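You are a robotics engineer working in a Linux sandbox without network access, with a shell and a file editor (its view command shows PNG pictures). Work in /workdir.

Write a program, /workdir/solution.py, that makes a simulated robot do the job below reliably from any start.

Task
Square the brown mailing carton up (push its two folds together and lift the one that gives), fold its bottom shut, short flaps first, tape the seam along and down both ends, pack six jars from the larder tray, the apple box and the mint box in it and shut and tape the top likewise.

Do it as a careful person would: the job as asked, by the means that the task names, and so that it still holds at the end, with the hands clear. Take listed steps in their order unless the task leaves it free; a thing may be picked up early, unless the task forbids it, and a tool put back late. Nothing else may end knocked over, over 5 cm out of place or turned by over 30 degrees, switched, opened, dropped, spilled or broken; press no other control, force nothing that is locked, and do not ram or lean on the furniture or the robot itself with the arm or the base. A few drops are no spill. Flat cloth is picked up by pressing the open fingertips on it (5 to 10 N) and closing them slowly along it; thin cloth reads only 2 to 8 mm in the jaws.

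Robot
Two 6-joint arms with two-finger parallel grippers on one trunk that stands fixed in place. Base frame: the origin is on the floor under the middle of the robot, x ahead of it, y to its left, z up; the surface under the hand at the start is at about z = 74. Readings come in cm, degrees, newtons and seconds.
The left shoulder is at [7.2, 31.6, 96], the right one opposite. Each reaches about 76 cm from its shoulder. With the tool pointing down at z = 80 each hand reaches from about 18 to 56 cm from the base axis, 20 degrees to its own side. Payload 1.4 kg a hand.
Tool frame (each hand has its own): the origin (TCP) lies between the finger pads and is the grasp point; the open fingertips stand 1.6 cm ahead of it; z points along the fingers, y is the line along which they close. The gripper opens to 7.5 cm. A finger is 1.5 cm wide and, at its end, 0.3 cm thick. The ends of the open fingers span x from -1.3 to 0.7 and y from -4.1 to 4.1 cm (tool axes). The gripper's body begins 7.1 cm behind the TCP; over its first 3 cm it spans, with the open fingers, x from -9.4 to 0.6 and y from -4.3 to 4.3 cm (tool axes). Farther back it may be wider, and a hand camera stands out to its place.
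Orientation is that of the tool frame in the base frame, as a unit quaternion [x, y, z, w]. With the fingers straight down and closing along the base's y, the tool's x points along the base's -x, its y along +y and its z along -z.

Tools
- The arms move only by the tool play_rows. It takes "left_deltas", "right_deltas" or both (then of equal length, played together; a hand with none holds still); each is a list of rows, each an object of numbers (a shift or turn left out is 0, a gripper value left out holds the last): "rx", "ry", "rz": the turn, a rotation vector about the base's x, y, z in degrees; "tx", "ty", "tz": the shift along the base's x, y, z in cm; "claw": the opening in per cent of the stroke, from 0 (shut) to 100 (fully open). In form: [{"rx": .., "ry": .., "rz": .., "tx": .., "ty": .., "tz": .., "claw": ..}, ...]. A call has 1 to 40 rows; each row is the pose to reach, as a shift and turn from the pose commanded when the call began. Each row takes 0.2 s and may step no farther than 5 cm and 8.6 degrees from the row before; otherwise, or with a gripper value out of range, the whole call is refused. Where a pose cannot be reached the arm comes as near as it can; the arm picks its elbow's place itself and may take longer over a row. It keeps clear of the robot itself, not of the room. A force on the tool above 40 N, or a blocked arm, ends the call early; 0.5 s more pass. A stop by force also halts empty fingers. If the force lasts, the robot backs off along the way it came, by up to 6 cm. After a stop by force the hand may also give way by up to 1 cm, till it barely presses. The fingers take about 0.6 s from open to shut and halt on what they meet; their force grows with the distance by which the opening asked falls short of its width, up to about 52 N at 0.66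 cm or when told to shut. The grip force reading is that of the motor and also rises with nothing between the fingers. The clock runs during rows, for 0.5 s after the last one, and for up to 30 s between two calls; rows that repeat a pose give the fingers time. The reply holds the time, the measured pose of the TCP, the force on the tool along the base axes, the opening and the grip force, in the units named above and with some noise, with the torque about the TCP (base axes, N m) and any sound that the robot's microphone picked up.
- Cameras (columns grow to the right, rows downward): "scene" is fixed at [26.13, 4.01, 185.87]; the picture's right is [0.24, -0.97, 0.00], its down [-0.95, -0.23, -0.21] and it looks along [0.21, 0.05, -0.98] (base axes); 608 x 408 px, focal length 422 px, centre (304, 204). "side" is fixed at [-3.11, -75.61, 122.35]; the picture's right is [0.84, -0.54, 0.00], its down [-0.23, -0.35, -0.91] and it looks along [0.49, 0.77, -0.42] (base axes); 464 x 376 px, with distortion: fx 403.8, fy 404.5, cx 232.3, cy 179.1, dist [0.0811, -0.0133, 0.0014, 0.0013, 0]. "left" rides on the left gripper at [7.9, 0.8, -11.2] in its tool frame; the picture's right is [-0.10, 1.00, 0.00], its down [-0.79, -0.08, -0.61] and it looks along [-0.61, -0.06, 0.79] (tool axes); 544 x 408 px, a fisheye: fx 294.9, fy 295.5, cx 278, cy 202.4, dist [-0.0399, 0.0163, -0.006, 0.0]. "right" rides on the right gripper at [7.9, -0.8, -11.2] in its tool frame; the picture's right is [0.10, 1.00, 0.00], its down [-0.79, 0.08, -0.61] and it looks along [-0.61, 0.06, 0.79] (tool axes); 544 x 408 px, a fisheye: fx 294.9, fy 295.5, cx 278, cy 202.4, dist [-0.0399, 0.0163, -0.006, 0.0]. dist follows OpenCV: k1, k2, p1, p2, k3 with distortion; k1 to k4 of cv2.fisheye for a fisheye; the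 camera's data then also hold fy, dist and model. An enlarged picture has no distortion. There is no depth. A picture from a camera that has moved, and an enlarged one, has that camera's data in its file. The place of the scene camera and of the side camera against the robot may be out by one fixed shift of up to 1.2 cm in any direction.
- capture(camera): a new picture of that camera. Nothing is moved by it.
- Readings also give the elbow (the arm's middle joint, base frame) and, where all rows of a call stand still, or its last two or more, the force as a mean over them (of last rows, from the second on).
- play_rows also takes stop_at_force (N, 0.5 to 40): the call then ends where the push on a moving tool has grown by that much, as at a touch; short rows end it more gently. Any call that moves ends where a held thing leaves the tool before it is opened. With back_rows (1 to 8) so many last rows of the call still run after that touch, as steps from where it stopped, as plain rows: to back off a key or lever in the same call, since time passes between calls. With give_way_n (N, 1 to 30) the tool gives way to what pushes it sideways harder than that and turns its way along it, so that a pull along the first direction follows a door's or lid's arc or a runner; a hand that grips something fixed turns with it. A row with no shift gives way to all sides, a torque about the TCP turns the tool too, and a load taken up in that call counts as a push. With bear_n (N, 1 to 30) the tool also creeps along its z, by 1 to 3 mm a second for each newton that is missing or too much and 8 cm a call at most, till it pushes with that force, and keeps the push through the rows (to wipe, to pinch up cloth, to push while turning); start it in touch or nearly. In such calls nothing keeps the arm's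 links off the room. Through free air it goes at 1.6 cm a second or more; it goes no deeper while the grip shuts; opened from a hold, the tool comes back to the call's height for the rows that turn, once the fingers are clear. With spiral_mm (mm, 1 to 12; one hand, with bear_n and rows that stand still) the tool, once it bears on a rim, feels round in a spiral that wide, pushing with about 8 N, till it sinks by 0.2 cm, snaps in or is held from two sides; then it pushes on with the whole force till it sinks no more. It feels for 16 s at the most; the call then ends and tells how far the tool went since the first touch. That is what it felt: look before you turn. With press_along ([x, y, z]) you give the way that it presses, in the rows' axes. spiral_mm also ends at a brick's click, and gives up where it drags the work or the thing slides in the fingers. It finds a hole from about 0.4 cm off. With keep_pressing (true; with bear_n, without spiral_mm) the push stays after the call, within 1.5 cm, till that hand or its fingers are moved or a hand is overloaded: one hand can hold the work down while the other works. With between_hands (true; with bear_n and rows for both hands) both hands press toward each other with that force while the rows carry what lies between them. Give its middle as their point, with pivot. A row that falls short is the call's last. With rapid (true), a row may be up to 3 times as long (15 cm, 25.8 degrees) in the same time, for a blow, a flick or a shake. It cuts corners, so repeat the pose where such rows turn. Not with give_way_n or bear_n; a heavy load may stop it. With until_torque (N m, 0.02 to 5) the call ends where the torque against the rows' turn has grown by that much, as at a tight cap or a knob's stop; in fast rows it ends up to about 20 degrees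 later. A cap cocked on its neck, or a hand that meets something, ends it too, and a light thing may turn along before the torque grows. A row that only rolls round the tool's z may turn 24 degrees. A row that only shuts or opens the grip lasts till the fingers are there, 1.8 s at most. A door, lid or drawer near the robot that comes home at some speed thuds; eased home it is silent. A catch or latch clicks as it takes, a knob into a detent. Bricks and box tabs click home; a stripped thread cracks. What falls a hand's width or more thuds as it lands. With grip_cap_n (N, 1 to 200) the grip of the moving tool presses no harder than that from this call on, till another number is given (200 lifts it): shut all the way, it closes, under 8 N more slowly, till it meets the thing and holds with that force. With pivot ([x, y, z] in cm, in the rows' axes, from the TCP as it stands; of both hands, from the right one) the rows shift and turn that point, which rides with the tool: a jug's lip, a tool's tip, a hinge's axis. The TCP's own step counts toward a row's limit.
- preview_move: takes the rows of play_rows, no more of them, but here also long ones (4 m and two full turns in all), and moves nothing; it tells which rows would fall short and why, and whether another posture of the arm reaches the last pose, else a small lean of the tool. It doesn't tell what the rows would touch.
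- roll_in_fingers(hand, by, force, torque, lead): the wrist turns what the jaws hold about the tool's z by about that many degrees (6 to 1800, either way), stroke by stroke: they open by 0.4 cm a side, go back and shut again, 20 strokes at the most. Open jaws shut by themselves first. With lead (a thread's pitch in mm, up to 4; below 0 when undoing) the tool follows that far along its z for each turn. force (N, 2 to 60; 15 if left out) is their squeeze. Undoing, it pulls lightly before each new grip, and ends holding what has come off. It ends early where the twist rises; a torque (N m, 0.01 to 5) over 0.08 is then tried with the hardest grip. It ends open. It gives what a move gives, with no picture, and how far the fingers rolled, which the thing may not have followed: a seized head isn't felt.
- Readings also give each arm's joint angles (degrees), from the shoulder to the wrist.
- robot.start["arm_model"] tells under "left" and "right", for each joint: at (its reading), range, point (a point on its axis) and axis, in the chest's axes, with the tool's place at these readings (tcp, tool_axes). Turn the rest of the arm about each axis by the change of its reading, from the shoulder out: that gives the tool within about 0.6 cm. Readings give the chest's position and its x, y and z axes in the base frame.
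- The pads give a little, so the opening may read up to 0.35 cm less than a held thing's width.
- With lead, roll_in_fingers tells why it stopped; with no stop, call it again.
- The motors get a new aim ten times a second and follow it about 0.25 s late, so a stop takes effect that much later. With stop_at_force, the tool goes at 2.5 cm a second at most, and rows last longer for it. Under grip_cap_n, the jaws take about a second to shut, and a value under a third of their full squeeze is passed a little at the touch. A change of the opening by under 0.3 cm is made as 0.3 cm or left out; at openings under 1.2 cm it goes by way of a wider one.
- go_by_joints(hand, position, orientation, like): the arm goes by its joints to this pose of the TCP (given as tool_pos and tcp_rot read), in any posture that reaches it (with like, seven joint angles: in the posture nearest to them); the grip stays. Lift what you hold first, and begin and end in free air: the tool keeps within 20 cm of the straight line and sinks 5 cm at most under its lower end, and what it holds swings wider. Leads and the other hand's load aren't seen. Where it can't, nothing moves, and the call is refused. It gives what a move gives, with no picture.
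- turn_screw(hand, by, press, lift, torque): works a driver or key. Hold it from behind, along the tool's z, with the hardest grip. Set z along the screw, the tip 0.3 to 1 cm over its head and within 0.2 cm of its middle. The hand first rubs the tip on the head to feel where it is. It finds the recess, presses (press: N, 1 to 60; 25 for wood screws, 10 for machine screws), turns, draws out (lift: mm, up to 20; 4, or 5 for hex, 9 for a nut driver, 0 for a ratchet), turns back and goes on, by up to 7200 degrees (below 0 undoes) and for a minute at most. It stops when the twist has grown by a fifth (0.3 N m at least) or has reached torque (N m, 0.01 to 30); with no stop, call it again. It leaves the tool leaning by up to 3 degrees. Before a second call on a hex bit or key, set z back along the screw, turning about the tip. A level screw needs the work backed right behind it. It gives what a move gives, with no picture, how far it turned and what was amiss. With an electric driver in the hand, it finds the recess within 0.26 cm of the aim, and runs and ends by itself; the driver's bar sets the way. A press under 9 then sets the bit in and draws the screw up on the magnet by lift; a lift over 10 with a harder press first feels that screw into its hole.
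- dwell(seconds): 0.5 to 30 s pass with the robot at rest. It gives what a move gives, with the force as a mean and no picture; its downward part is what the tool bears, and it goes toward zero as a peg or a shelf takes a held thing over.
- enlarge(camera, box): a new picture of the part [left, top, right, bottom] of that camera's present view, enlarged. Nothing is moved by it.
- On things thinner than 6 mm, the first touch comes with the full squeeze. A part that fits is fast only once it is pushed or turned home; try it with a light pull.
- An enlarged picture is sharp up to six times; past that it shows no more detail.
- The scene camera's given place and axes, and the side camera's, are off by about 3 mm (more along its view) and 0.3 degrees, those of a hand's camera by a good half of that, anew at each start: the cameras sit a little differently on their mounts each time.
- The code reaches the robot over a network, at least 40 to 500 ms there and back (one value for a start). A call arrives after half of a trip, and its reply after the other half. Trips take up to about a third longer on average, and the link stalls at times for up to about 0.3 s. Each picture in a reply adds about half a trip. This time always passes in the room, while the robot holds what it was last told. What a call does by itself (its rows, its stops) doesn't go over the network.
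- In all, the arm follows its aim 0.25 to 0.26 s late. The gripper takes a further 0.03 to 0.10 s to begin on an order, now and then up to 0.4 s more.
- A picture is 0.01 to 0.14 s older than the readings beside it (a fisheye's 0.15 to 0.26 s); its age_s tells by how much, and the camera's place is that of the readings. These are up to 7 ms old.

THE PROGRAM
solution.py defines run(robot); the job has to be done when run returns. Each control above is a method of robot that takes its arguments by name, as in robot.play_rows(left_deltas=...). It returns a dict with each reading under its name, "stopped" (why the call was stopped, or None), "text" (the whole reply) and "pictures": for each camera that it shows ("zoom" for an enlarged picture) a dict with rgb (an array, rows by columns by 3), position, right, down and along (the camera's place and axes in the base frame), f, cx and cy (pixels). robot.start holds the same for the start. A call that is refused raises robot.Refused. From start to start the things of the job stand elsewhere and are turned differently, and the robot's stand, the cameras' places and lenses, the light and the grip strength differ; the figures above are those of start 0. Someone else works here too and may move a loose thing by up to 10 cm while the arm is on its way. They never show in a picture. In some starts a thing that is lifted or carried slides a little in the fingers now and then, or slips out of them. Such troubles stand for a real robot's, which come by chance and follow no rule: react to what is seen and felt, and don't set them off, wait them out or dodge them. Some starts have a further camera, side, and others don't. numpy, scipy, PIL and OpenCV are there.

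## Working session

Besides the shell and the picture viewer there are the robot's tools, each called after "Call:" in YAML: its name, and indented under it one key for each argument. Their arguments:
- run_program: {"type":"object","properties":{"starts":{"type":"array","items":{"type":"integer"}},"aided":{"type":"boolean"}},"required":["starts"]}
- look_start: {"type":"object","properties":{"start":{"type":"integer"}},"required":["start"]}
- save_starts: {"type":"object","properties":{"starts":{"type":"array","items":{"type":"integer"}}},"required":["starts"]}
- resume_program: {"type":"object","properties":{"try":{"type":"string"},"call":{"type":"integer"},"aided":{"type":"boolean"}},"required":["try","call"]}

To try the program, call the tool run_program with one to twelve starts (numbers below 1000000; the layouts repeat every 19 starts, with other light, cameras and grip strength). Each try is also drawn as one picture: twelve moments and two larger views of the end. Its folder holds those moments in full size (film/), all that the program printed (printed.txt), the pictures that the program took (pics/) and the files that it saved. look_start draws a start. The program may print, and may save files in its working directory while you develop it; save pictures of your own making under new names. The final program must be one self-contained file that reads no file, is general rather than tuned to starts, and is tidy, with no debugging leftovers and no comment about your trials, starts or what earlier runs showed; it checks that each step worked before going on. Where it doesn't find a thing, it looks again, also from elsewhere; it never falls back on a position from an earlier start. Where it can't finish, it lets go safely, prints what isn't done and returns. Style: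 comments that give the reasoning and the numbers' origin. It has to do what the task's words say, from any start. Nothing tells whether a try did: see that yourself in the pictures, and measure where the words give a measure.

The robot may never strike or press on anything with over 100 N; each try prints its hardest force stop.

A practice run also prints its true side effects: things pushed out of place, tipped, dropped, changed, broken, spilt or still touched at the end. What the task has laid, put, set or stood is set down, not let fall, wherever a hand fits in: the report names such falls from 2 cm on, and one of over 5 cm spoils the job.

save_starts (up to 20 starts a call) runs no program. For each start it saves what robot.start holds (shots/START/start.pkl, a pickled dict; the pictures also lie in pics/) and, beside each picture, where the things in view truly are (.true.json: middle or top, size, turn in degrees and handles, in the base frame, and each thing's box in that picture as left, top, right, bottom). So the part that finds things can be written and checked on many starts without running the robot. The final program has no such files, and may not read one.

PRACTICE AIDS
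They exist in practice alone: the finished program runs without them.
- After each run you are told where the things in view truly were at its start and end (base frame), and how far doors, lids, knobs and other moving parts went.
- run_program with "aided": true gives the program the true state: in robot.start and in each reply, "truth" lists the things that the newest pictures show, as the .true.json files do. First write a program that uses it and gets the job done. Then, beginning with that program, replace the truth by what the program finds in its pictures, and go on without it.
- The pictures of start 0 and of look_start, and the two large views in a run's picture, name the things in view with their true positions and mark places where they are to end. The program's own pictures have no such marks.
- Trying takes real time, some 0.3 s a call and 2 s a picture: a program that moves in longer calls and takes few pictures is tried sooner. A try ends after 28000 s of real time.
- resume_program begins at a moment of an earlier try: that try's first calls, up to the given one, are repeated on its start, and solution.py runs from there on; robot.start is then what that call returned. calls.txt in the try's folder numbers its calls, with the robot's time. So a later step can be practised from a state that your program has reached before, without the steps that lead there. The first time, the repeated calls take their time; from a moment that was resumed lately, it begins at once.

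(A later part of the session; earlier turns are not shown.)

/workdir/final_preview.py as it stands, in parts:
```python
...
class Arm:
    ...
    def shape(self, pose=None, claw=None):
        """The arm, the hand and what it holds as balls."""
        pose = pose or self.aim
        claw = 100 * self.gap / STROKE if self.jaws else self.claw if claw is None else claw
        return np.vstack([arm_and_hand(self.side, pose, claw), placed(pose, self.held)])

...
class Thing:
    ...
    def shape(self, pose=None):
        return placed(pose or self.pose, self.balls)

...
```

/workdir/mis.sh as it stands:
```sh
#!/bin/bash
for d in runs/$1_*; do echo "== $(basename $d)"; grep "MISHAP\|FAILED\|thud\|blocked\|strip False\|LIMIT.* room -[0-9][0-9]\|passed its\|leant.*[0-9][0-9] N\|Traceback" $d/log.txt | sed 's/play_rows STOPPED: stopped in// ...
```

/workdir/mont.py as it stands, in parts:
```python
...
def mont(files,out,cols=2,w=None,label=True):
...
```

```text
truly, at the start (base frame, cm): brown mailing carton middle [35.2, 3.1, 74.2], turned -93.0 degrees; jar middle [31.6, 30.7, 77.7], turned -99.0 degrees; brown mailing carton inside top [31.0, 3.3, 81.8], turned -93.0 degrees; jar middle [39.5, 22.3, 77.7], turned -99.0 degrees; jar middle [47.4, 30.7, 77.7], turned -90.0 degrees; jar middle [31.6, 22.3, 77.7], turned -90.0 degrees; jar middle [39.5, 30.7, 77.7], turned -81.0 degrees; jar middle [47.4, 22.3, 77.7], turned -81.0 degrees; apple box middle [36.4, -50.4, 77.6], turned -95.0 degrees; mint box middle [47.8, -47.3, 77.6], turned -88.0 degrees; brown mailing carton back bottom flap middle [25.7, -11.4, 75.1], turned to 0.0 degrees (shut 90.0, open 0.0); larder tray middle [39.5, 26.5, 74.7], turned -90.0 degrees; brown mailing carton front bottom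 flap middle [26.5, 3.6, 74.2], turned to 0.0 degrees (shut 90.0, open 0.0); brown mailing carton back wall middle [34.3, -11.9, 75.1], turned to 178.0 degrees (shut 90.0, open 0.0); brown mailing carton left bottom flap middle [27.1, 7.1, 74.8], turned to 0.0 degrees (shut 90.0, open 0.0); brown mailing carton right bottom flap middle [25.8, -14.9, 74.4], turned to -0.0 degrees (shut 90.0, open 0.0)
truly, at the end (base frame, cm): brown mailing carton middle [45.9, 3.5, 79.0], turned -48.0 degrees; jar middle [34.0, -1.1, 78.0], turned -37.0 degrees; brown mailing carton inside top [40.2, -1.6, 74.8], turned -48.0 degrees; jar middle [34.1, 3.8, 78.0], turned -158.0 degrees; jar middle [40.5, 4.4, 78.0], turned 167.0 degrees; jar middle [39.8, -0.9, 77.6], turned -128.0 degrees; jar middle [44.7, 0.4, 77.8], turned 142.0 degrees; jar middle [38.0, -5.5, 77.6], turned -44.0 degrees; apple box middle [47.4, -5.6, 78.3], turned -45.0 degrees; mint box middle [42.2, -9.4, 78.3], turned -99.0 degrees; red tape gun middle [40.4, -29.8, 76.9], turned -3.0 degrees; larder tray middle [39.5, 26.5, 74.7], turned -90.0 degrees; brown mailing carton back wall middle [34.9, -7.2, 79.0], turned to 92.6 degrees (shut 90.0, open 0.0); brown mailing carton back top flap middle [37.7, -4.7, 83.8], turned to 90.3 degrees (shut 90.0, open 0.0); brown mailing carton left wall middle [33.0, 6.5, 79.0], turned to 87.4 degrees (shut 90.0, open 0.0); brown mailing carton right top flap middle [45.2, -7.5, 83.4], turned to 90.0 degrees (shut 90.0, open 0.0)
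truly, parts that move: brown mailing carton back bottom flap turns from 90 (shut) to 0 (open) degrees: 0 at the start, -11.7 to 90.3 on the way, 90 at the end; brown mailing carton front bottom flap turns from 90 (shut) to 0 (open) degrees: 0 at the start, -0.7 to 90.3 on the way, 90 at the end; brown mailing carton back wall turns from 90 (shut) to 0 (open) degrees: 178 at the start, 45 to 178 on the way, 92.6 at the end; brown mailing carton left bottom flap turns from 90 (shut) to 0 (open) degrees: 0 at the start, 0 to 102.7 on the way, 89.7 at the end; brown mailing carton right bottom flap turns from 90 (shut) to 0 (open) degrees: -0 at the start, -0 to 107.9 on the way, 89.7 at the end; brown mailing carton right top flap turns from 90 (shut) to 0 (open) degrees: -0 at the start, -0 to 100.6 on the way, 90 at the end; brown mailing carton right wall turns from 90 (shut) to 0 (open) degrees: 2 at the start, 2 to 135 on the way, 87.4 at the end; brown mailing carton back top flap turns from 90 (shut) to 0 (open) degrees: 0 at the start, -1.4 to 90.3 on the way, 90.3 at the end
DONE up to 18

start 237: the program ran to its end; ended at 1069 s after 521 calls; force stops 0; side effects: none; picture: runs/090_start237/film.png
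truly, at the start (base frame, cm): brown mailing carton middle [52.1, 8.1, 74.2], turned -113.0 degrees; jar middle [59.5, 35.7, 77.7], turned -81.0 degrees; brown mailing carton inside top [48.2, 9.7, 81.8], turned -113.0 degrees; jar middle [67.4, 27.3, 77.7], turned -81.0 degrees; jar middle [67.4, 35.7, 77.7], turned -90.0 degrees; jar middle [51.6, 27.3, 77.7], turned -90.0 degrees; jar middle [51.6, 35.7, 77.7], turned -99.0 degrees; jar middle [59.5, 27.3, 77.7], turned -99.0 degrees; apple box middle [52.4, -44.8, 77.6], turned -84.0 degrees; mint box middle [67.8, -44.9, 77.6], turned -117.0 degrees; brown mailing carton back bottom flap middle [38.3, -2.4, 75.1], turned to 0.0 degrees (shut 90.0, open 0.0); brown mailing carton right bottom flap middle [37.3, -5.8, 74.4], turned to -0.0 degrees (shut 90.0, open 0.0); brown mailing carton back wall middle [46.3, -5.8, 75.1], turned to 178.0 degrees (shut 90.0, open 0.0); brown mailing carton front bottom flap middle [44.1, 11.4, 74.2], turned to 0.0 degrees (shut 90.0, open 0.0); brown mailing carton left bottom flap middle [45.8, 14.5, 74.8], turned to 0.0 degrees (shut 90.0, open 0.0); brown mailing carton back top flap middle [54.2, -9.1, 75.1], turned to 0.0 degrees (shut 90.0, open 0.0)
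truly, at the end (base frame, cm): brown mailing carton middle [48.0, 7.5, 79.0], turned -42.0 degrees; jar middle [36.5, 1.3, 78.0], turned -9.0 degrees; brown mailing carton inside top [42.8, 1.8, 74.8], turned -42.0 degrees; jar middle [36.3, 6.8, 78.0], turned -100.0 degrees; jar middle [42.9, 7.8, 78.0], turned -65.0 degrees; jar middle [42.6, 2.1, 77.6], turned -117.0 degrees; jar middle [47.4, 3.7, 77.9], turned 141.0 degrees; jar middle [40.9, -2.5, 77.8], turned -27.0 degrees; apple box middle [50.8, -1.8, 78.3], turned -39.0 degrees; mint box middle [45.7, -6.4, 78.3], turned -93.0 degrees; brown mailing carton left wall middle [34.8, 9.1, 79.0], turned to 87.4 degrees (shut 90.0, open 0.0); brown mailing carton left top flap middle [37.7, 6.7, 83.4], turned to 90.0 degrees (shut 90.0, open 0.0); larder tray middle [59.5, 31.5, 74.7], turned -90.0 degrees; brown mailing carton front top flap middle [45.4, 4.7, 83.8], turned to 90.3 degrees (shut 90.0, open 0.0); brown mailing carton left bottom flap middle [37.7, 6.7, 74.5], turned to 89.7 degrees (shut 90.0, open 0.0)
truly, parts that move: brown mailing carton back bottom flap turns from 90 (shut) to 0 (open) degrees: 0 at the start, -10.4 to 90.3 on the way, 90 at the end; brown mailing carton right bottom flap turns from 90 (shut) to 0 (open) degrees: -0 at the start, -0 to 108.6 on the way, 89.7 at the end; brown mailing carton back wall turns from 90 (shut) to 0 (open) degrees: 178 at the start, 45 to 178 on the way, 92.6 at the end; brown mailing carton front bottom flap turns from 90 (shut) to 0 (open) degrees: 0 at the start, -1.4 to 90.3 on the way, 90 at the end; brown mailing carton left bottom flap turns from 90 (shut) to 0 (open) degrees: 0 at the start, 0 to 102.5 on the way, 89.7 at the end; brown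 mailing carton back top flap turns from 90 (shut) to 0 (open) degrees: 0 at the start, -1.2 to 90.3 on the way, 90.3 at the end; brown mailing carton left wall turns from 90 (shut) to 0 (open) degrees: 2 at the start, 2 to 135 on the way, 87.4 at the end; brown mailing carton right top flap turns from 90 (shut) to 0 (open) degrees: -0 at the start, -0 to 101 on the way, 90 at the end
DONE up to 18

start 238: the program ran to its end; ended at 1069 s after 481 calls; force stops 0; side effects: none; picture: runs/090_start238/film.png
truly, at the start (base frame, cm): brown mailing carton middle [37.1, 5.1, 74.2], turned -98.0 degrees; jar middle [36.6, 27.3, 77.7], turned -90.0 degrees; brown mailing carton inside top [32.9, 5.7, 81.8], turned -98.0 degrees; jar middle [52.4, 35.7, 77.7], turned -90.0 degrees; jar middle [36.6, 35.7, 77.7], turned -99.0 degrees; jar middle [52.4, 27.3, 77.7], turned -81.0 degrees; jar middle [44.5, 35.7, 77.7], turned -81.0 degrees; jar middle [44.5, 27.3, 77.7], turned -99.0 degrees; apple box middle [38.1, -44.0, 77.6], turned -94.0 degrees; mint box middle [54.6, -44.8, 77.6], turned -81.0 degrees; brown mailing carton back bottom flap middle [26.4, -8.5, 75.1], turned to 0.0 degrees (shut 90.0, open 0.0); brown mailing carton right bottom flap middle [26.3, -12.0, 74.4], turned to -0.0 degrees (shut 90.0, open 0.0); brown mailing carton back wall middle [34.9, -9.7, 75.1], turned to 178.0 degrees (shut 90.0, open 0.0); brown mailing carton front bottom flap middle [28.5, 6.3, 74.2], turned to 0.0 degrees (shut 90.0, open 0.0); brown mailing carton right wall middle [34.4, -13.2, 74.4], turned to 2.0 degrees (shut 90.0, open 0.0); brown mailing carton left bottom flap middle [29.4, 9.8, 74.8], turned to 0.0 degrees (shut 90.0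, open 0.0)
truly, at the end (base frame, cm): brown mailing carton middle [45.6, 2.6, 79.0], turned -46.0 degrees; jar middle [33.9, -2.9, 78.0], turned -41.0 degrees; brown mailing carton inside top [40.1, -2.8, 74.8], turned -46.0 degrees; jar middle [34.2, 2.1, 78.0], turned -146.0 degrees; jar middle [40.0, 2.4, 78.0], turned -172.0 degrees; jar middle [40.0, -2.5, 77.6], turned -158.0 degrees; jar middle [44.8, -0.9, 77.8], turned -166.0 degrees; jar middle [38.1, -7.2, 77.8], turned 29.0 degrees; apple box middle [47.2, -6.6, 78.3], turned -42.0 degrees; mint box middle [42.5, -10.6, 78.3], turned -96.0 degrees; larder tray middle [44.5, 31.5, 74.7], turned -90.0 degrees; red tape gun middle [48.2, -27.7, 76.9], turned -12.0 degrees; brown mailing carton back wall middle [35.1, -8.6, 79.0], turned to 92.3 degrees (shut 90.0, open 0.0); brown mailing carton back top flap middle [37.8, -5.9, 83.8], turned to 90.3 degrees (shut 90.0, open 0.0); brown mailing carton right top flap middle [45.4, -8.4, 83.4], turned to 90.0 degrees (shut 90.0, open 0.0); brown mailing carton left wall middle [32.5, 5.0, 79.0], turned to 87.7 degrees (shut 90.0, open 0.0)
truly, parts that move: brown mailing carton back bottom flap turns from 90 (shut) to 0 (open) degrees: 0 at the start, -11.9 to 90.3 on the way, 90 at the end; brown mailing carton right bottom flap turns from 90 (shut) to 0 (open) degrees: -0 at the start, -0 to 109.9 on the way, 89.7 at the end; brown mailing carton back wall turns from 90 (shut) to 0 (open) degrees: 178 at the start, 45 to 178 on the way, 92.3 at the end; brown mailing carton front bottom flap turns from 90 (shut) to 0 (open) degrees: 0 at the start, -1.4 to 90.3 on the way, 90 at the end; brown mailing carton right wall turns from 90 (shut) to 0 (open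) degrees: 2 at the start, 2 to 135 on the way, 87.7 at the end; brown mailing carton left bottom flap turns from 90 (shut) to 0 (open) degrees: 0 at the start, 0 to 104.5 on the way, 89.7 at the end; brown mailing carton back top flap turns from 90 (shut) to 0 (open) degrees: 0 at the start, -1.5 to 90.3 on the way, 90.3 at the end; brown mailing carton right top flap turns from 90 (shut) to 0 (open) degrees: -0 at the start, -0 to 100.7 on the way, 90 at the end
DONE up to 18

start 239: the program ran to its end; ended at 988 s after 477 calls; force stops 0; side effects: none; picture: runs/090_start239/film.png
truly, at the start (base frame, cm): brown mailing carton middle [38.7, 4.3, 74.2], turned -87.0 degrees; jar middle [52.4, 22.3, 77.7], turned -81.0 degrees; brown mailing carton inside top [34.5, 4.1, 81.8], turned -87.0 degrees; jar middle [36.6, 22.3, 77.7], turned -90.0 degrees; jar middle [52.4, 30.7, 77.7], turned -90.0 degrees; jar middle [44.5, 30.7, 77.7], turned -81.0 degrees; jar middle [36.6, 30.7, 77.7], turned -99.0 degrees; jar middle [44.5, 22.3, 77.7], turned -99.0 degrees; apple box middle [40.7, -49.7, 77.6], turned -75.0 degrees; mint box middle [50.8, -50.4, 77.6], turned -96.0 degrees; brown mailing carton back bottom flap middle [30.8, -11.1, 75.1], turned to 0.0 degrees (shut 90.0, open 0.0); brown mailing carton right bottom flap middle [31.4, -14.6, 74.4], turned to -0.0 degrees (shut 90.0, open 0.0); brown mailing carton back wall middle [39.5, -10.7, 75.1], turned to 178.0 degrees (shut 90.0, open 0.0); brown mailing carton right wall middle [39.7, -14.2, 74.4], turned to 2.0 degrees (shut 90.0, open 0.0); brown mailing carton front bottom flap middle [30.0, 3.9, 74.2], turned to 0.0 degrees (shut 90.0, open 0.0); brown mailing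 carton back top flap middle [48.1, -10.2, 75.1], turned to 0.0 degrees (shut 90.0, open 0.0)
truly, at the end (base frame, cm): brown mailing carton middle [45.8, 5.1, 79.0], turned -41.0 degrees; jar middle [34.7, -1.1, 78.0], turned -28.0 degrees; brown mailing carton inside top [40.8, -0.7, 74.8], turned -41.0 degrees; jar middle [34.2, 3.9, 78.0], turned -148.0 degrees; jar middle [40.3, 5.1, 78.0], turned -135.0 degrees; jar middle [40.2, -0.2, 77.6], turned -130.0 degrees; jar middle [45.0, 1.3, 77.9], turned 75.0 degrees; jar middle [39.0, -5.1, 77.8], turned 39.0 degrees; apple box middle [48.6, -4.1, 78.3], turned 142.0 degrees; mint box middle [43.7, -8.4, 78.3], turned -92.0 degrees; red tape gun middle [46.2, -33.6, 76.9], turned -8.0 degrees; larder tray middle [44.5, 26.5, 74.7], turned -90.0 degrees; brown mailing carton left wall middle [32.5, 6.4, 79.0], turned to 87.7 degrees (shut 90.0, open 0.0); brown mailing carton back wall middle [36.2, -6.9, 79.0], turned to 92.3 degrees (shut 90.0, open 0.0); brown mailing carton left top flap middle [35.5, 4.0, 83.4], turned to 90.0 degrees (shut 90.0, open 0.0); brown mailing carton back top flap middle [38.7, -4.0, 83.8], turned to 90.3 degrees (shut 90.0, open 0.0)
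truly, parts that move: brown mailing carton back bottom flap turns from 90 (shut) to 0 (open) degrees: 0 at the start, -11.2 to 90.3 on the way, 90 at the end; brown mailing carton right bottom flap turns from 90 (shut) to 0 (open) degrees: -0 at the start, -0 to 108.1 on the way, 89.7 at the end; brown mailing carton back wall turns from 90 (shut) to 0 (open) degrees: 178 at the start, 45 to 178 on the way, 92.3 at the end; brown mailing carton right wall turns from 90 (shut) to 0 (open) degrees: 2 at the start, 2 to 135 on the way, 87.7 at the end; brown mailing carton front bottom flap turns from 90 (shut) to 0 (open) degrees: 0 at the start, -1.5 to 90.3 on the way, 90 at the end; brown mailing carton back top flap turns from 90 (shut) to 0 (open) degrees: 0 at the start, -1.4 to 90.3 on the way, 90.3 at the end; brown mailing carton right top flap turns from 90 (shut) to 0 (open) degrees: -0 at the start, -0 to 100.7 on the way, 90 at the end; brown mailing carton left top flap turns from 90 (shut) to 0 (open) degrees: 0 at the start, -0.2 to 102.3 on the way, 90 at the end
DONE up to 18

start 240: the program ran to its end; ended at 1001 s after 470 calls; force stops 0; side effects: none; picture: runs/090_start240/film.png
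truly, at the start (base frame, cm): brown mailing carton middle [39.3, 5.3, 74.2], turned -110.0 degrees; jar middle [52.4, 40.7, 77.7], turned -90.0 degrees; brown mailing carton inside top [35.3, 6.7, 81.9], turned -110.0 degrees; jar middle [44.5, 32.3, 77.7], turned -99.0 degrees; jar middle [44.5, 40.7, 77.7], turned -81.0 degrees; jar middle [52.4, 32.3, 77.7], turned -81.0 degrees; jar middle [36.6, 40.7, 77.7], turned -99.0 degrees; jar middle [36.6, 32.3, 77.7], turned -90.0 degrees; apple box middle [38.8, -41.8, 77.6], turned -91.0 degrees; mint box middle [50.1, -40.0, 77.6], turned -107.0 degrees; red tape gun middle [48.2, -21.0, 76.9], turned 3.0 degrees; brown mailing carton right wall middle [33.0, -12.2, 74.4], turned to 2.0 degrees (shut 90.0, open 0.0); larder tray middle [44.5, 36.5, 74.7], turned -90.0 degrees; brown mailing carton back top flap middle [42.3, -11.8, 75.1], turned to 0.4 degrees (shut 90.0, open 0.0); brown mailing carton right bottom flap middle [25.3, -9.4, 74.4], turned to -0.0 degrees (shut 90.0, open 0.0); brown mailing carton back wall middle [34.2, -8.9, 75.1], turned to 178.0 degrees (shut 90.0, open 0.0)
truly, at the end (base frame, cm): brown mailing carton middle [46.3, 4.0, 79.0], turned -51.0 degrees; jar middle [34.2, 0.0, 78.0], turned -42.0 degrees; brown mailing carton inside top [40.4, -0.9, 74.8], turned -51.0 degrees; jar middle [34.6, 5.0, 78.0], turned -160.0 degrees; jar middle [41.0, 5.2, 78.0], turned 167.0 degrees; jar middle [40.1, -0.3, 77.6], turned -129.0 degrees; jar middle [45.0, 0.7, 77.8], turned -175.0 degrees; jar middle [37.6, -4.6, 77.8], turned -2.0 degrees; apple box middle [47.3, -5.2, 78.3], turned -48.0 degrees; mint box middle [41.9, -8.9, 78.3], turned -102.0 degrees; larder tray middle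 [44.5, 36.5, 74.7], turned -90.0 degrees; red tape gun middle [47.8, -20.9, 76.9], turned 2.0 degrees; brown mailing carton back wall middle [34.5, -5.9, 79.0], turned to 90.8 degrees (shut 90.0, open 0.0); brown mailing carton left wall middle [33.3, 7.7, 79.0], turned to 89.2 degrees (shut 90.0, open 0.0); brown mailing carton right top flap middle [45.0, -6.7, 83.4], turned to 90.0 degrees (shut 90.0, open 0.0); brown mailing carton back top flap middle [37.5, -3.5, 83.8], turned to 90.3 degrees (shut 90.0, open 0.0)
truly, parts that move: brown mailing carton right wall turns from 90 (shut) to 0 (open) degrees: 2 at the start, 2 to 135 on the way, 89.2 at the end; brown mailing carton back top flap turns from 90 (shut) to 0 (open) degrees: 0.4 at the start, -1.2 to 90.3 on the way, 90.3 at the end; brown mailing carton right bottom flap turns from 90 (shut) to 0 (open) degrees: -0 at the start, -0 to 91.2 on the way, 89.7 at the end; brown mailing carton back wall turns from 90 (shut) to 0 (open) degrees: 178 at the start, 45 to 178 on the way, 90.8 at the end; brown mailing carton left bottom flap turns from 90 (shut) to 0 (open) degrees: 0 at the start, 0 to 101 on the way, 89.7 at the end; brown mailing carton left wall turns from 90 (shut) to 0 (open) degrees: 2 at the start, 2 to 135 on the way, 89.2 at the end; brown mailing carton left top flap turns from 90 (shut) to 0 (open) degrees: 0 at the start, -0.7 to 97.8 on the way, 90 at the end; brown mailing carton front top flap turns from 90 (shut) to 0 (open) degrees: 0 at the start, -9.5 to 90.3 on the way, 90.3 at the end
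DONE up to 18

start 241: the program ran to its end; ended at 1048 s after 474 calls; force stops 0; side effects: none; picture: runs/090_start241/film.png
truly, at the start (base frame, cm): brown mailing carton middle [43.8, 6.1, 74.2], turned -67.0 degrees; jar middle [49.5, 32.3, 77.7], turned -99.0 degrees; brown mailing carton inside top [39.9, 4.4, 81.9], turned -67.0 degrees; jar middle [41.6, 32.3, 77.7], turned -90.0 degrees; jar middle [57.4, 32.3, 77.7], turned -81.0 degrees; jar middle [41.6, 40.7, 77.7], turned -99.0 degrees; jar middle [57.4, 40.7, 77.7], turned -90.0 degrees; jar middle [49.5, 40.7, 77.7], turned -81.0 degrees; apple box middle [44.9, -39.4, 77.6], turned -81.0 degrees; mint box middle [57.8, -40.6, 77.6], turned -71.0 degrees; brown mailing carton front bottom flap middle [35.8, 2.7, 74.2], turned to 0.0 degrees (shut 90.0, open 0.0); brown mailing carton left bottom flap middle [34.8, 6.1, 74.8], turned to 0.0 degrees (shut 90.0, open 0.0); brown mailing carton back bottom flap middle [41.7, -11.1, 75.1], turned to 0.3 degrees (shut 90.0, open 0.0); brown mailing carton right bottom flap middle [43.4, -14.1, 74.4], turned to -0.0 degrees (shut 90.0, open 0.0); brown mailing carton left wall middle [42.4, 9.3, 74.8], turned to 2.0 degrees (shut 90.0, open 0.0); brown mailing carton back wall middle [49.6, -7.7, 75.1], turned to 178.0 degrees (shut 90.0, open 0.0)
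truly, at the end (base frame, cm): brown mailing carton middle [46.4, 3.0, 79.0], turned -49.0 degrees; jar middle [34.4, -1.2, 78.0], turned -39.0 degrees; brown mailing carton inside top [40.6, -2.0, 74.8], turned -49.0 degrees; jar middle [34.6, 3.7, 78.0], turned -158.0 degrees; jar middle [41.1, 4.2, 78.0], turned -116.0 degrees; jar middle [40.2, -1.2, 77.6], turned -129.0 degrees; jar middle [45.1, -0.3, 77.8], turned -115.0 degrees; jar middle [38.4, -5.8, 77.6], turned 60.0 degrees; apple box middle [47.5, -6.4, 78.3], turned -45.0 degrees; mint box middle [42.3, -10.2, 78.3], turned -100.0 degrees; larder tray middle [49.5, 36.5, 74.7], turned -90.0 degrees; brown mailing carton back wall middle [35.0, -7.4, 79.0], turned to 91.9 degrees (shut 90.0, open 0.0); brown mailing carton left wall middle [33.4, 6.3, 79.0], turned to 88.1 degrees (shut 90.0, open 0.0); brown mailing carton back top flap middle [37.9, -4.9, 83.8], turned to 90.3 degrees (shut 90.0, open 0.0); brown mailing carton right top flap middle [45.4, -7.9, 83.4], turned to 90.0 degrees (shut 90.0, open 0.0); red tape gun middle [54.4, -23.3, 76.9], turned -8.0 degrees
truly, parts that move: brown mailing carton front bottom flap turns from 90 (shut) to 0 (open) degrees: 0 at the start, -0.8 to 90.3 on the way, 90.1 at the end; brown mailing carton left bottom flap turns from 90 (shut) to 0 (open) degrees: 0 at the start, 0 to 104 on the way, 89.7 at the end; brown mailing carton back bottom flap turns from 90 (shut) to 0 (open) degrees: 0.3 at the start, -12.6 to 90.3 on the way, 90 at the end; brown mailing carton right bottom flap turns from 90 (shut) to 0 (open) degrees: -0 at the start, -0 to 108.4 on the way, 89.7 at the end; brown mailing carton left wall turns from 90 (shut) to 0 (open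) degrees: 2 at the start, 2 to 135 on the way, 88.1 at the end; brown mailing carton back wall turns from 90 (shut) to 0 (open) degrees: 178 at the start, 45 to 178 on the way, 91.9 at the end; brown mailing carton left top flap turns from 90 (shut) to 0 (open) degrees: 0 at the start, -1.3 to 99 on the way, 90 at the end; brown mailing carton right wall turns from 90 (shut) to 0 (open) degrees: 2 at the start, 2 to 135 on the way, 88.1 at the end
DONE up to 18
```

```bash
cd /workdir && ./mis.sh 090; ls runs/090_start230 runs/090_start230/film | head -70; grep -c "strip True" runs/090_*/log.txt
```

```text
== 090_start230
== 090_start231
== 090_start232
== 090_start233
== 090_start234
== 090_start235
[251] 602s MISHAP a thing slipped out of the left hand
[389] 907s MISHAP a thing slipped out of the right hand
== 090_start236
== 090_start237
== 090_start238
[327] 730s blocked [-2.6 -0.48 5.92]
[331] 737s blocked [-2.39 -1.5 6.13]
[335] 743s blocked [-3.3 -0.67 5.89]
== 090_start239
== 090_start240
== 090_start241
runs/090_start230:
calls.txt
ck_0.pkl
ck_1.pkl
ck_10.pkl
ck_11.pkl
ck_12.pkl
ck_13.pkl
ck_14.pkl
ck_15.pkl
ck_16.pkl
ck_17.pkl
ck_18.pkl
ck_2.pkl
ck_3.pkl
ck_4.pkl
ck_5.pkl
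ck_6.pkl
ck_7.pkl
ck_8.pkl
ck_9.pkl
film
film.png
find045.pkl
find045.png
find163.pkl
find163.png
find241.pkl
find241.png
find255.pkl
find255.png
find258.pkl
find258.png
find272.pkl
find272.png
find275.pkl
find275.png
find289.pkl
find289.png
find292.pkl
find292.png
find306.pkl
find306.png
find309.pkl
find309.png
find323.pkl
find323.png
find326.pkl
find326.png
find340.pkl
find340.png
find344.pkl
find344.png
find358.pkl
find358.png
find361.pkl
find361.png
find363.pkl
find363.png
find365.pkl
find365.png
find377.pkl
find377.png
find391.pkl
find391.png
find441.pkl
find441.png
find481.pkl
find481.png
find493.pkl
runs/090_start230/log.txt:2
runs/090_start231/log.txt:2
runs/090_start232/log.txt:2
runs/090_start233/log.txt:2
runs/090_start234/log.txt:2
runs/090_start235/log.txt:2
runs/090_start236/log.txt:2
runs/090_start237/log.txt:2
runs/090_start238/log.txt:2
runs/090_start239/log.txt:2
runs/090_start240/log.txt:2
runs/090_start241/log.txt:2
```

View /workdir/runs/090_start230/film.png

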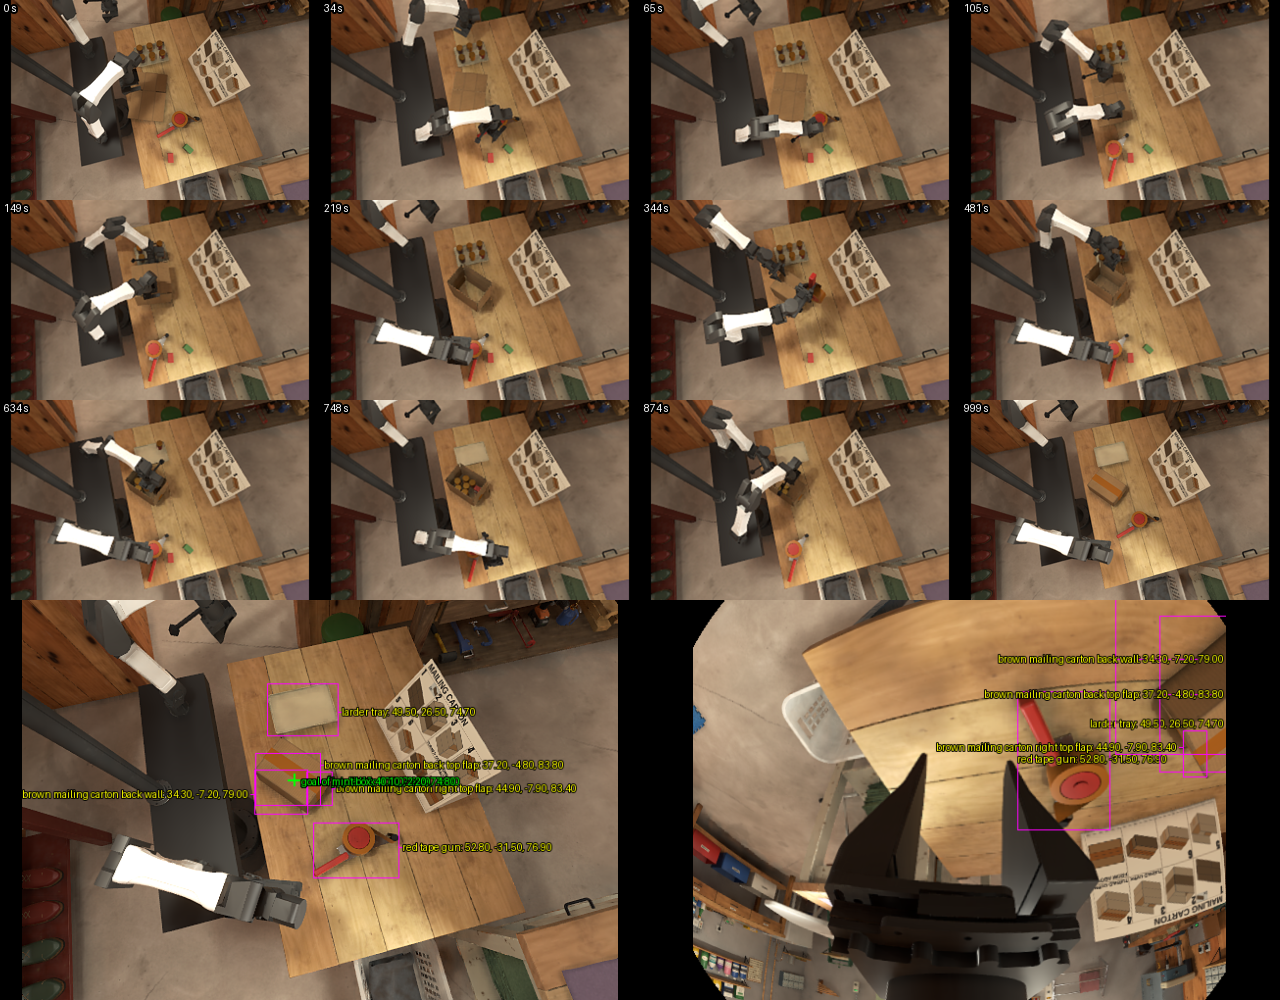

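```bash
cd /workdir && cat mont.py; ls runs/090_start230/film runs/090_start231/film; ls runs/090_start230/pics | tail -5; for d in runs/090_start*; do grep "C [SU]T" $d/log.txt | cut -c1-14 | tr '\n' ' '; echo; done
```

```text
import sys,cv2,numpy as np
def mont(files,out,cols=2,w=None,label=True):
    ims=[cv2.imread(f) if isinstance(f,str) else f for f in files]
    if w: ims=[cv2.resize(i,(w,int(i.shape[0]*w/i.shape[1])),interpolation=cv2.INTER_AREA if w<i.shape[1] else cv2.INTER_CUBIC) for i in ims]
    H=max(i.shape[0] for i in ims);W=max(i.shape[1] for i in ims)
    rows=(len(ims)+cols-1)//cols
    o=np.zeros((rows*H,cols*W,3),np.uint8)
    for k,i in enumerate(ims):
        i=i.copy()
        if label and isinstance(files[k],str): cv2.putText(i,files[k].split('/')[-1][:-4],(3,14),0,0.5,(0,255,255),1)
        o[k//cols*H:k//cols*H+i.shape[0],k%cols*W:k%cols*W+i.shape[1]]=i
    cv2.imwrite(out,o)
if __name__=='__main__':
    a=sys.argv[1:]
    mont(a[3:],a[0],int(a[1]),int(a[2]) or None)
runs/090_start230/film:
00_0s.png
01_34s.png
02_65s.png
03_105s.png
04_149s.png
05_219s.png
06_344s.png
07_481s.png
08_634s.png
09_748s.png
10_874s.png
11_999s.png

runs/090_start231/film:
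00_0s.png
01_32s.png
02_69s.png
03_121s.png
04_183s.png
05_257s.png
06_356s.png
07_494s.png
08_648s.png
09_803s.png
10_942s.png
11_1078s.png
532_zoom.png
536_right.json
536_right.png
548_zoom.json
548_zoom.png
[201] 400s C S [205] 413s C S [213] 423s C S [216] 434s C S [478] 967s C U 
[187] 399s C S [191] 412s C S [199] 422s C S [202] 433s C S [483] 1044s C  
[202] 401s C S [206] 414s C S [213] 423s C S [216] 434s C S [501] 1023s C  
[184] 379s C S [188] 391s C S [195] 400s C S [198] 406s C S [206] 415s C S [209] 420s C S [217] 429s C S [220] 439s C S [500] 991s C U 
[174] 391s C S [178] 404s C S [185] 414s C S [188] 425s C S [468] 1008s C  
[191] 450s C S [195] 465s C S [202] 476s C S [205] 487s C S [508] 1181s C  
[195] 400s C S [199] 413s C S [206] 422s C S [209] 433s C S [455] 933s C U 
[191] 405s C S [195] 418s C S [202] 427s C S [205] 437s C S [505] 1037s C  
[195] 439s C S [199] 453s C S [206] 463s C S [209] 473s C S [465] 1033s C  
[187] 398s C S [191] 410s C S [198] 419s C S [201] 429s C S [461] 956s C U 
[195] 417s C S [199] 430s C S [207] 440s C S [210] 451s C S [454] 966s C U 
[188] 413s C S [192] 426s C S [199] 436s C S [202] 446s C S [458] 1011s C  
```

```bash
cd /workdir && cat > ends.py <<'EOF'
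import sys,glob,re,cv2,numpy as np
from mont import mont
run=sys.argv[1]; ims=[]
for d in sorted(glob.glob('runs/%s_start*'%run)):
    n=[int(m) for m in re.findall(r'\[(\d+)\] \d+s C [SU]T',open(d+'/log.txt').read())]
    for k in (n[0],n[-1]):
        im=cv2.imread('%s/see%03d.png'%(d,k)); h,w=im.shape[:2]; im=im[h//2-150:h//2+150,w//2-150:w//2+150].copy()
        cv2.putText(im,d[-3:]+(' bottom' if k==n[0] else ' top'),(3,14),0,0.5,(0,255,255),1); ims.append(im)
mont(ims,'ends.png',6,260)
EOF
python3 ends.py 090
```

```text
(no output)
```

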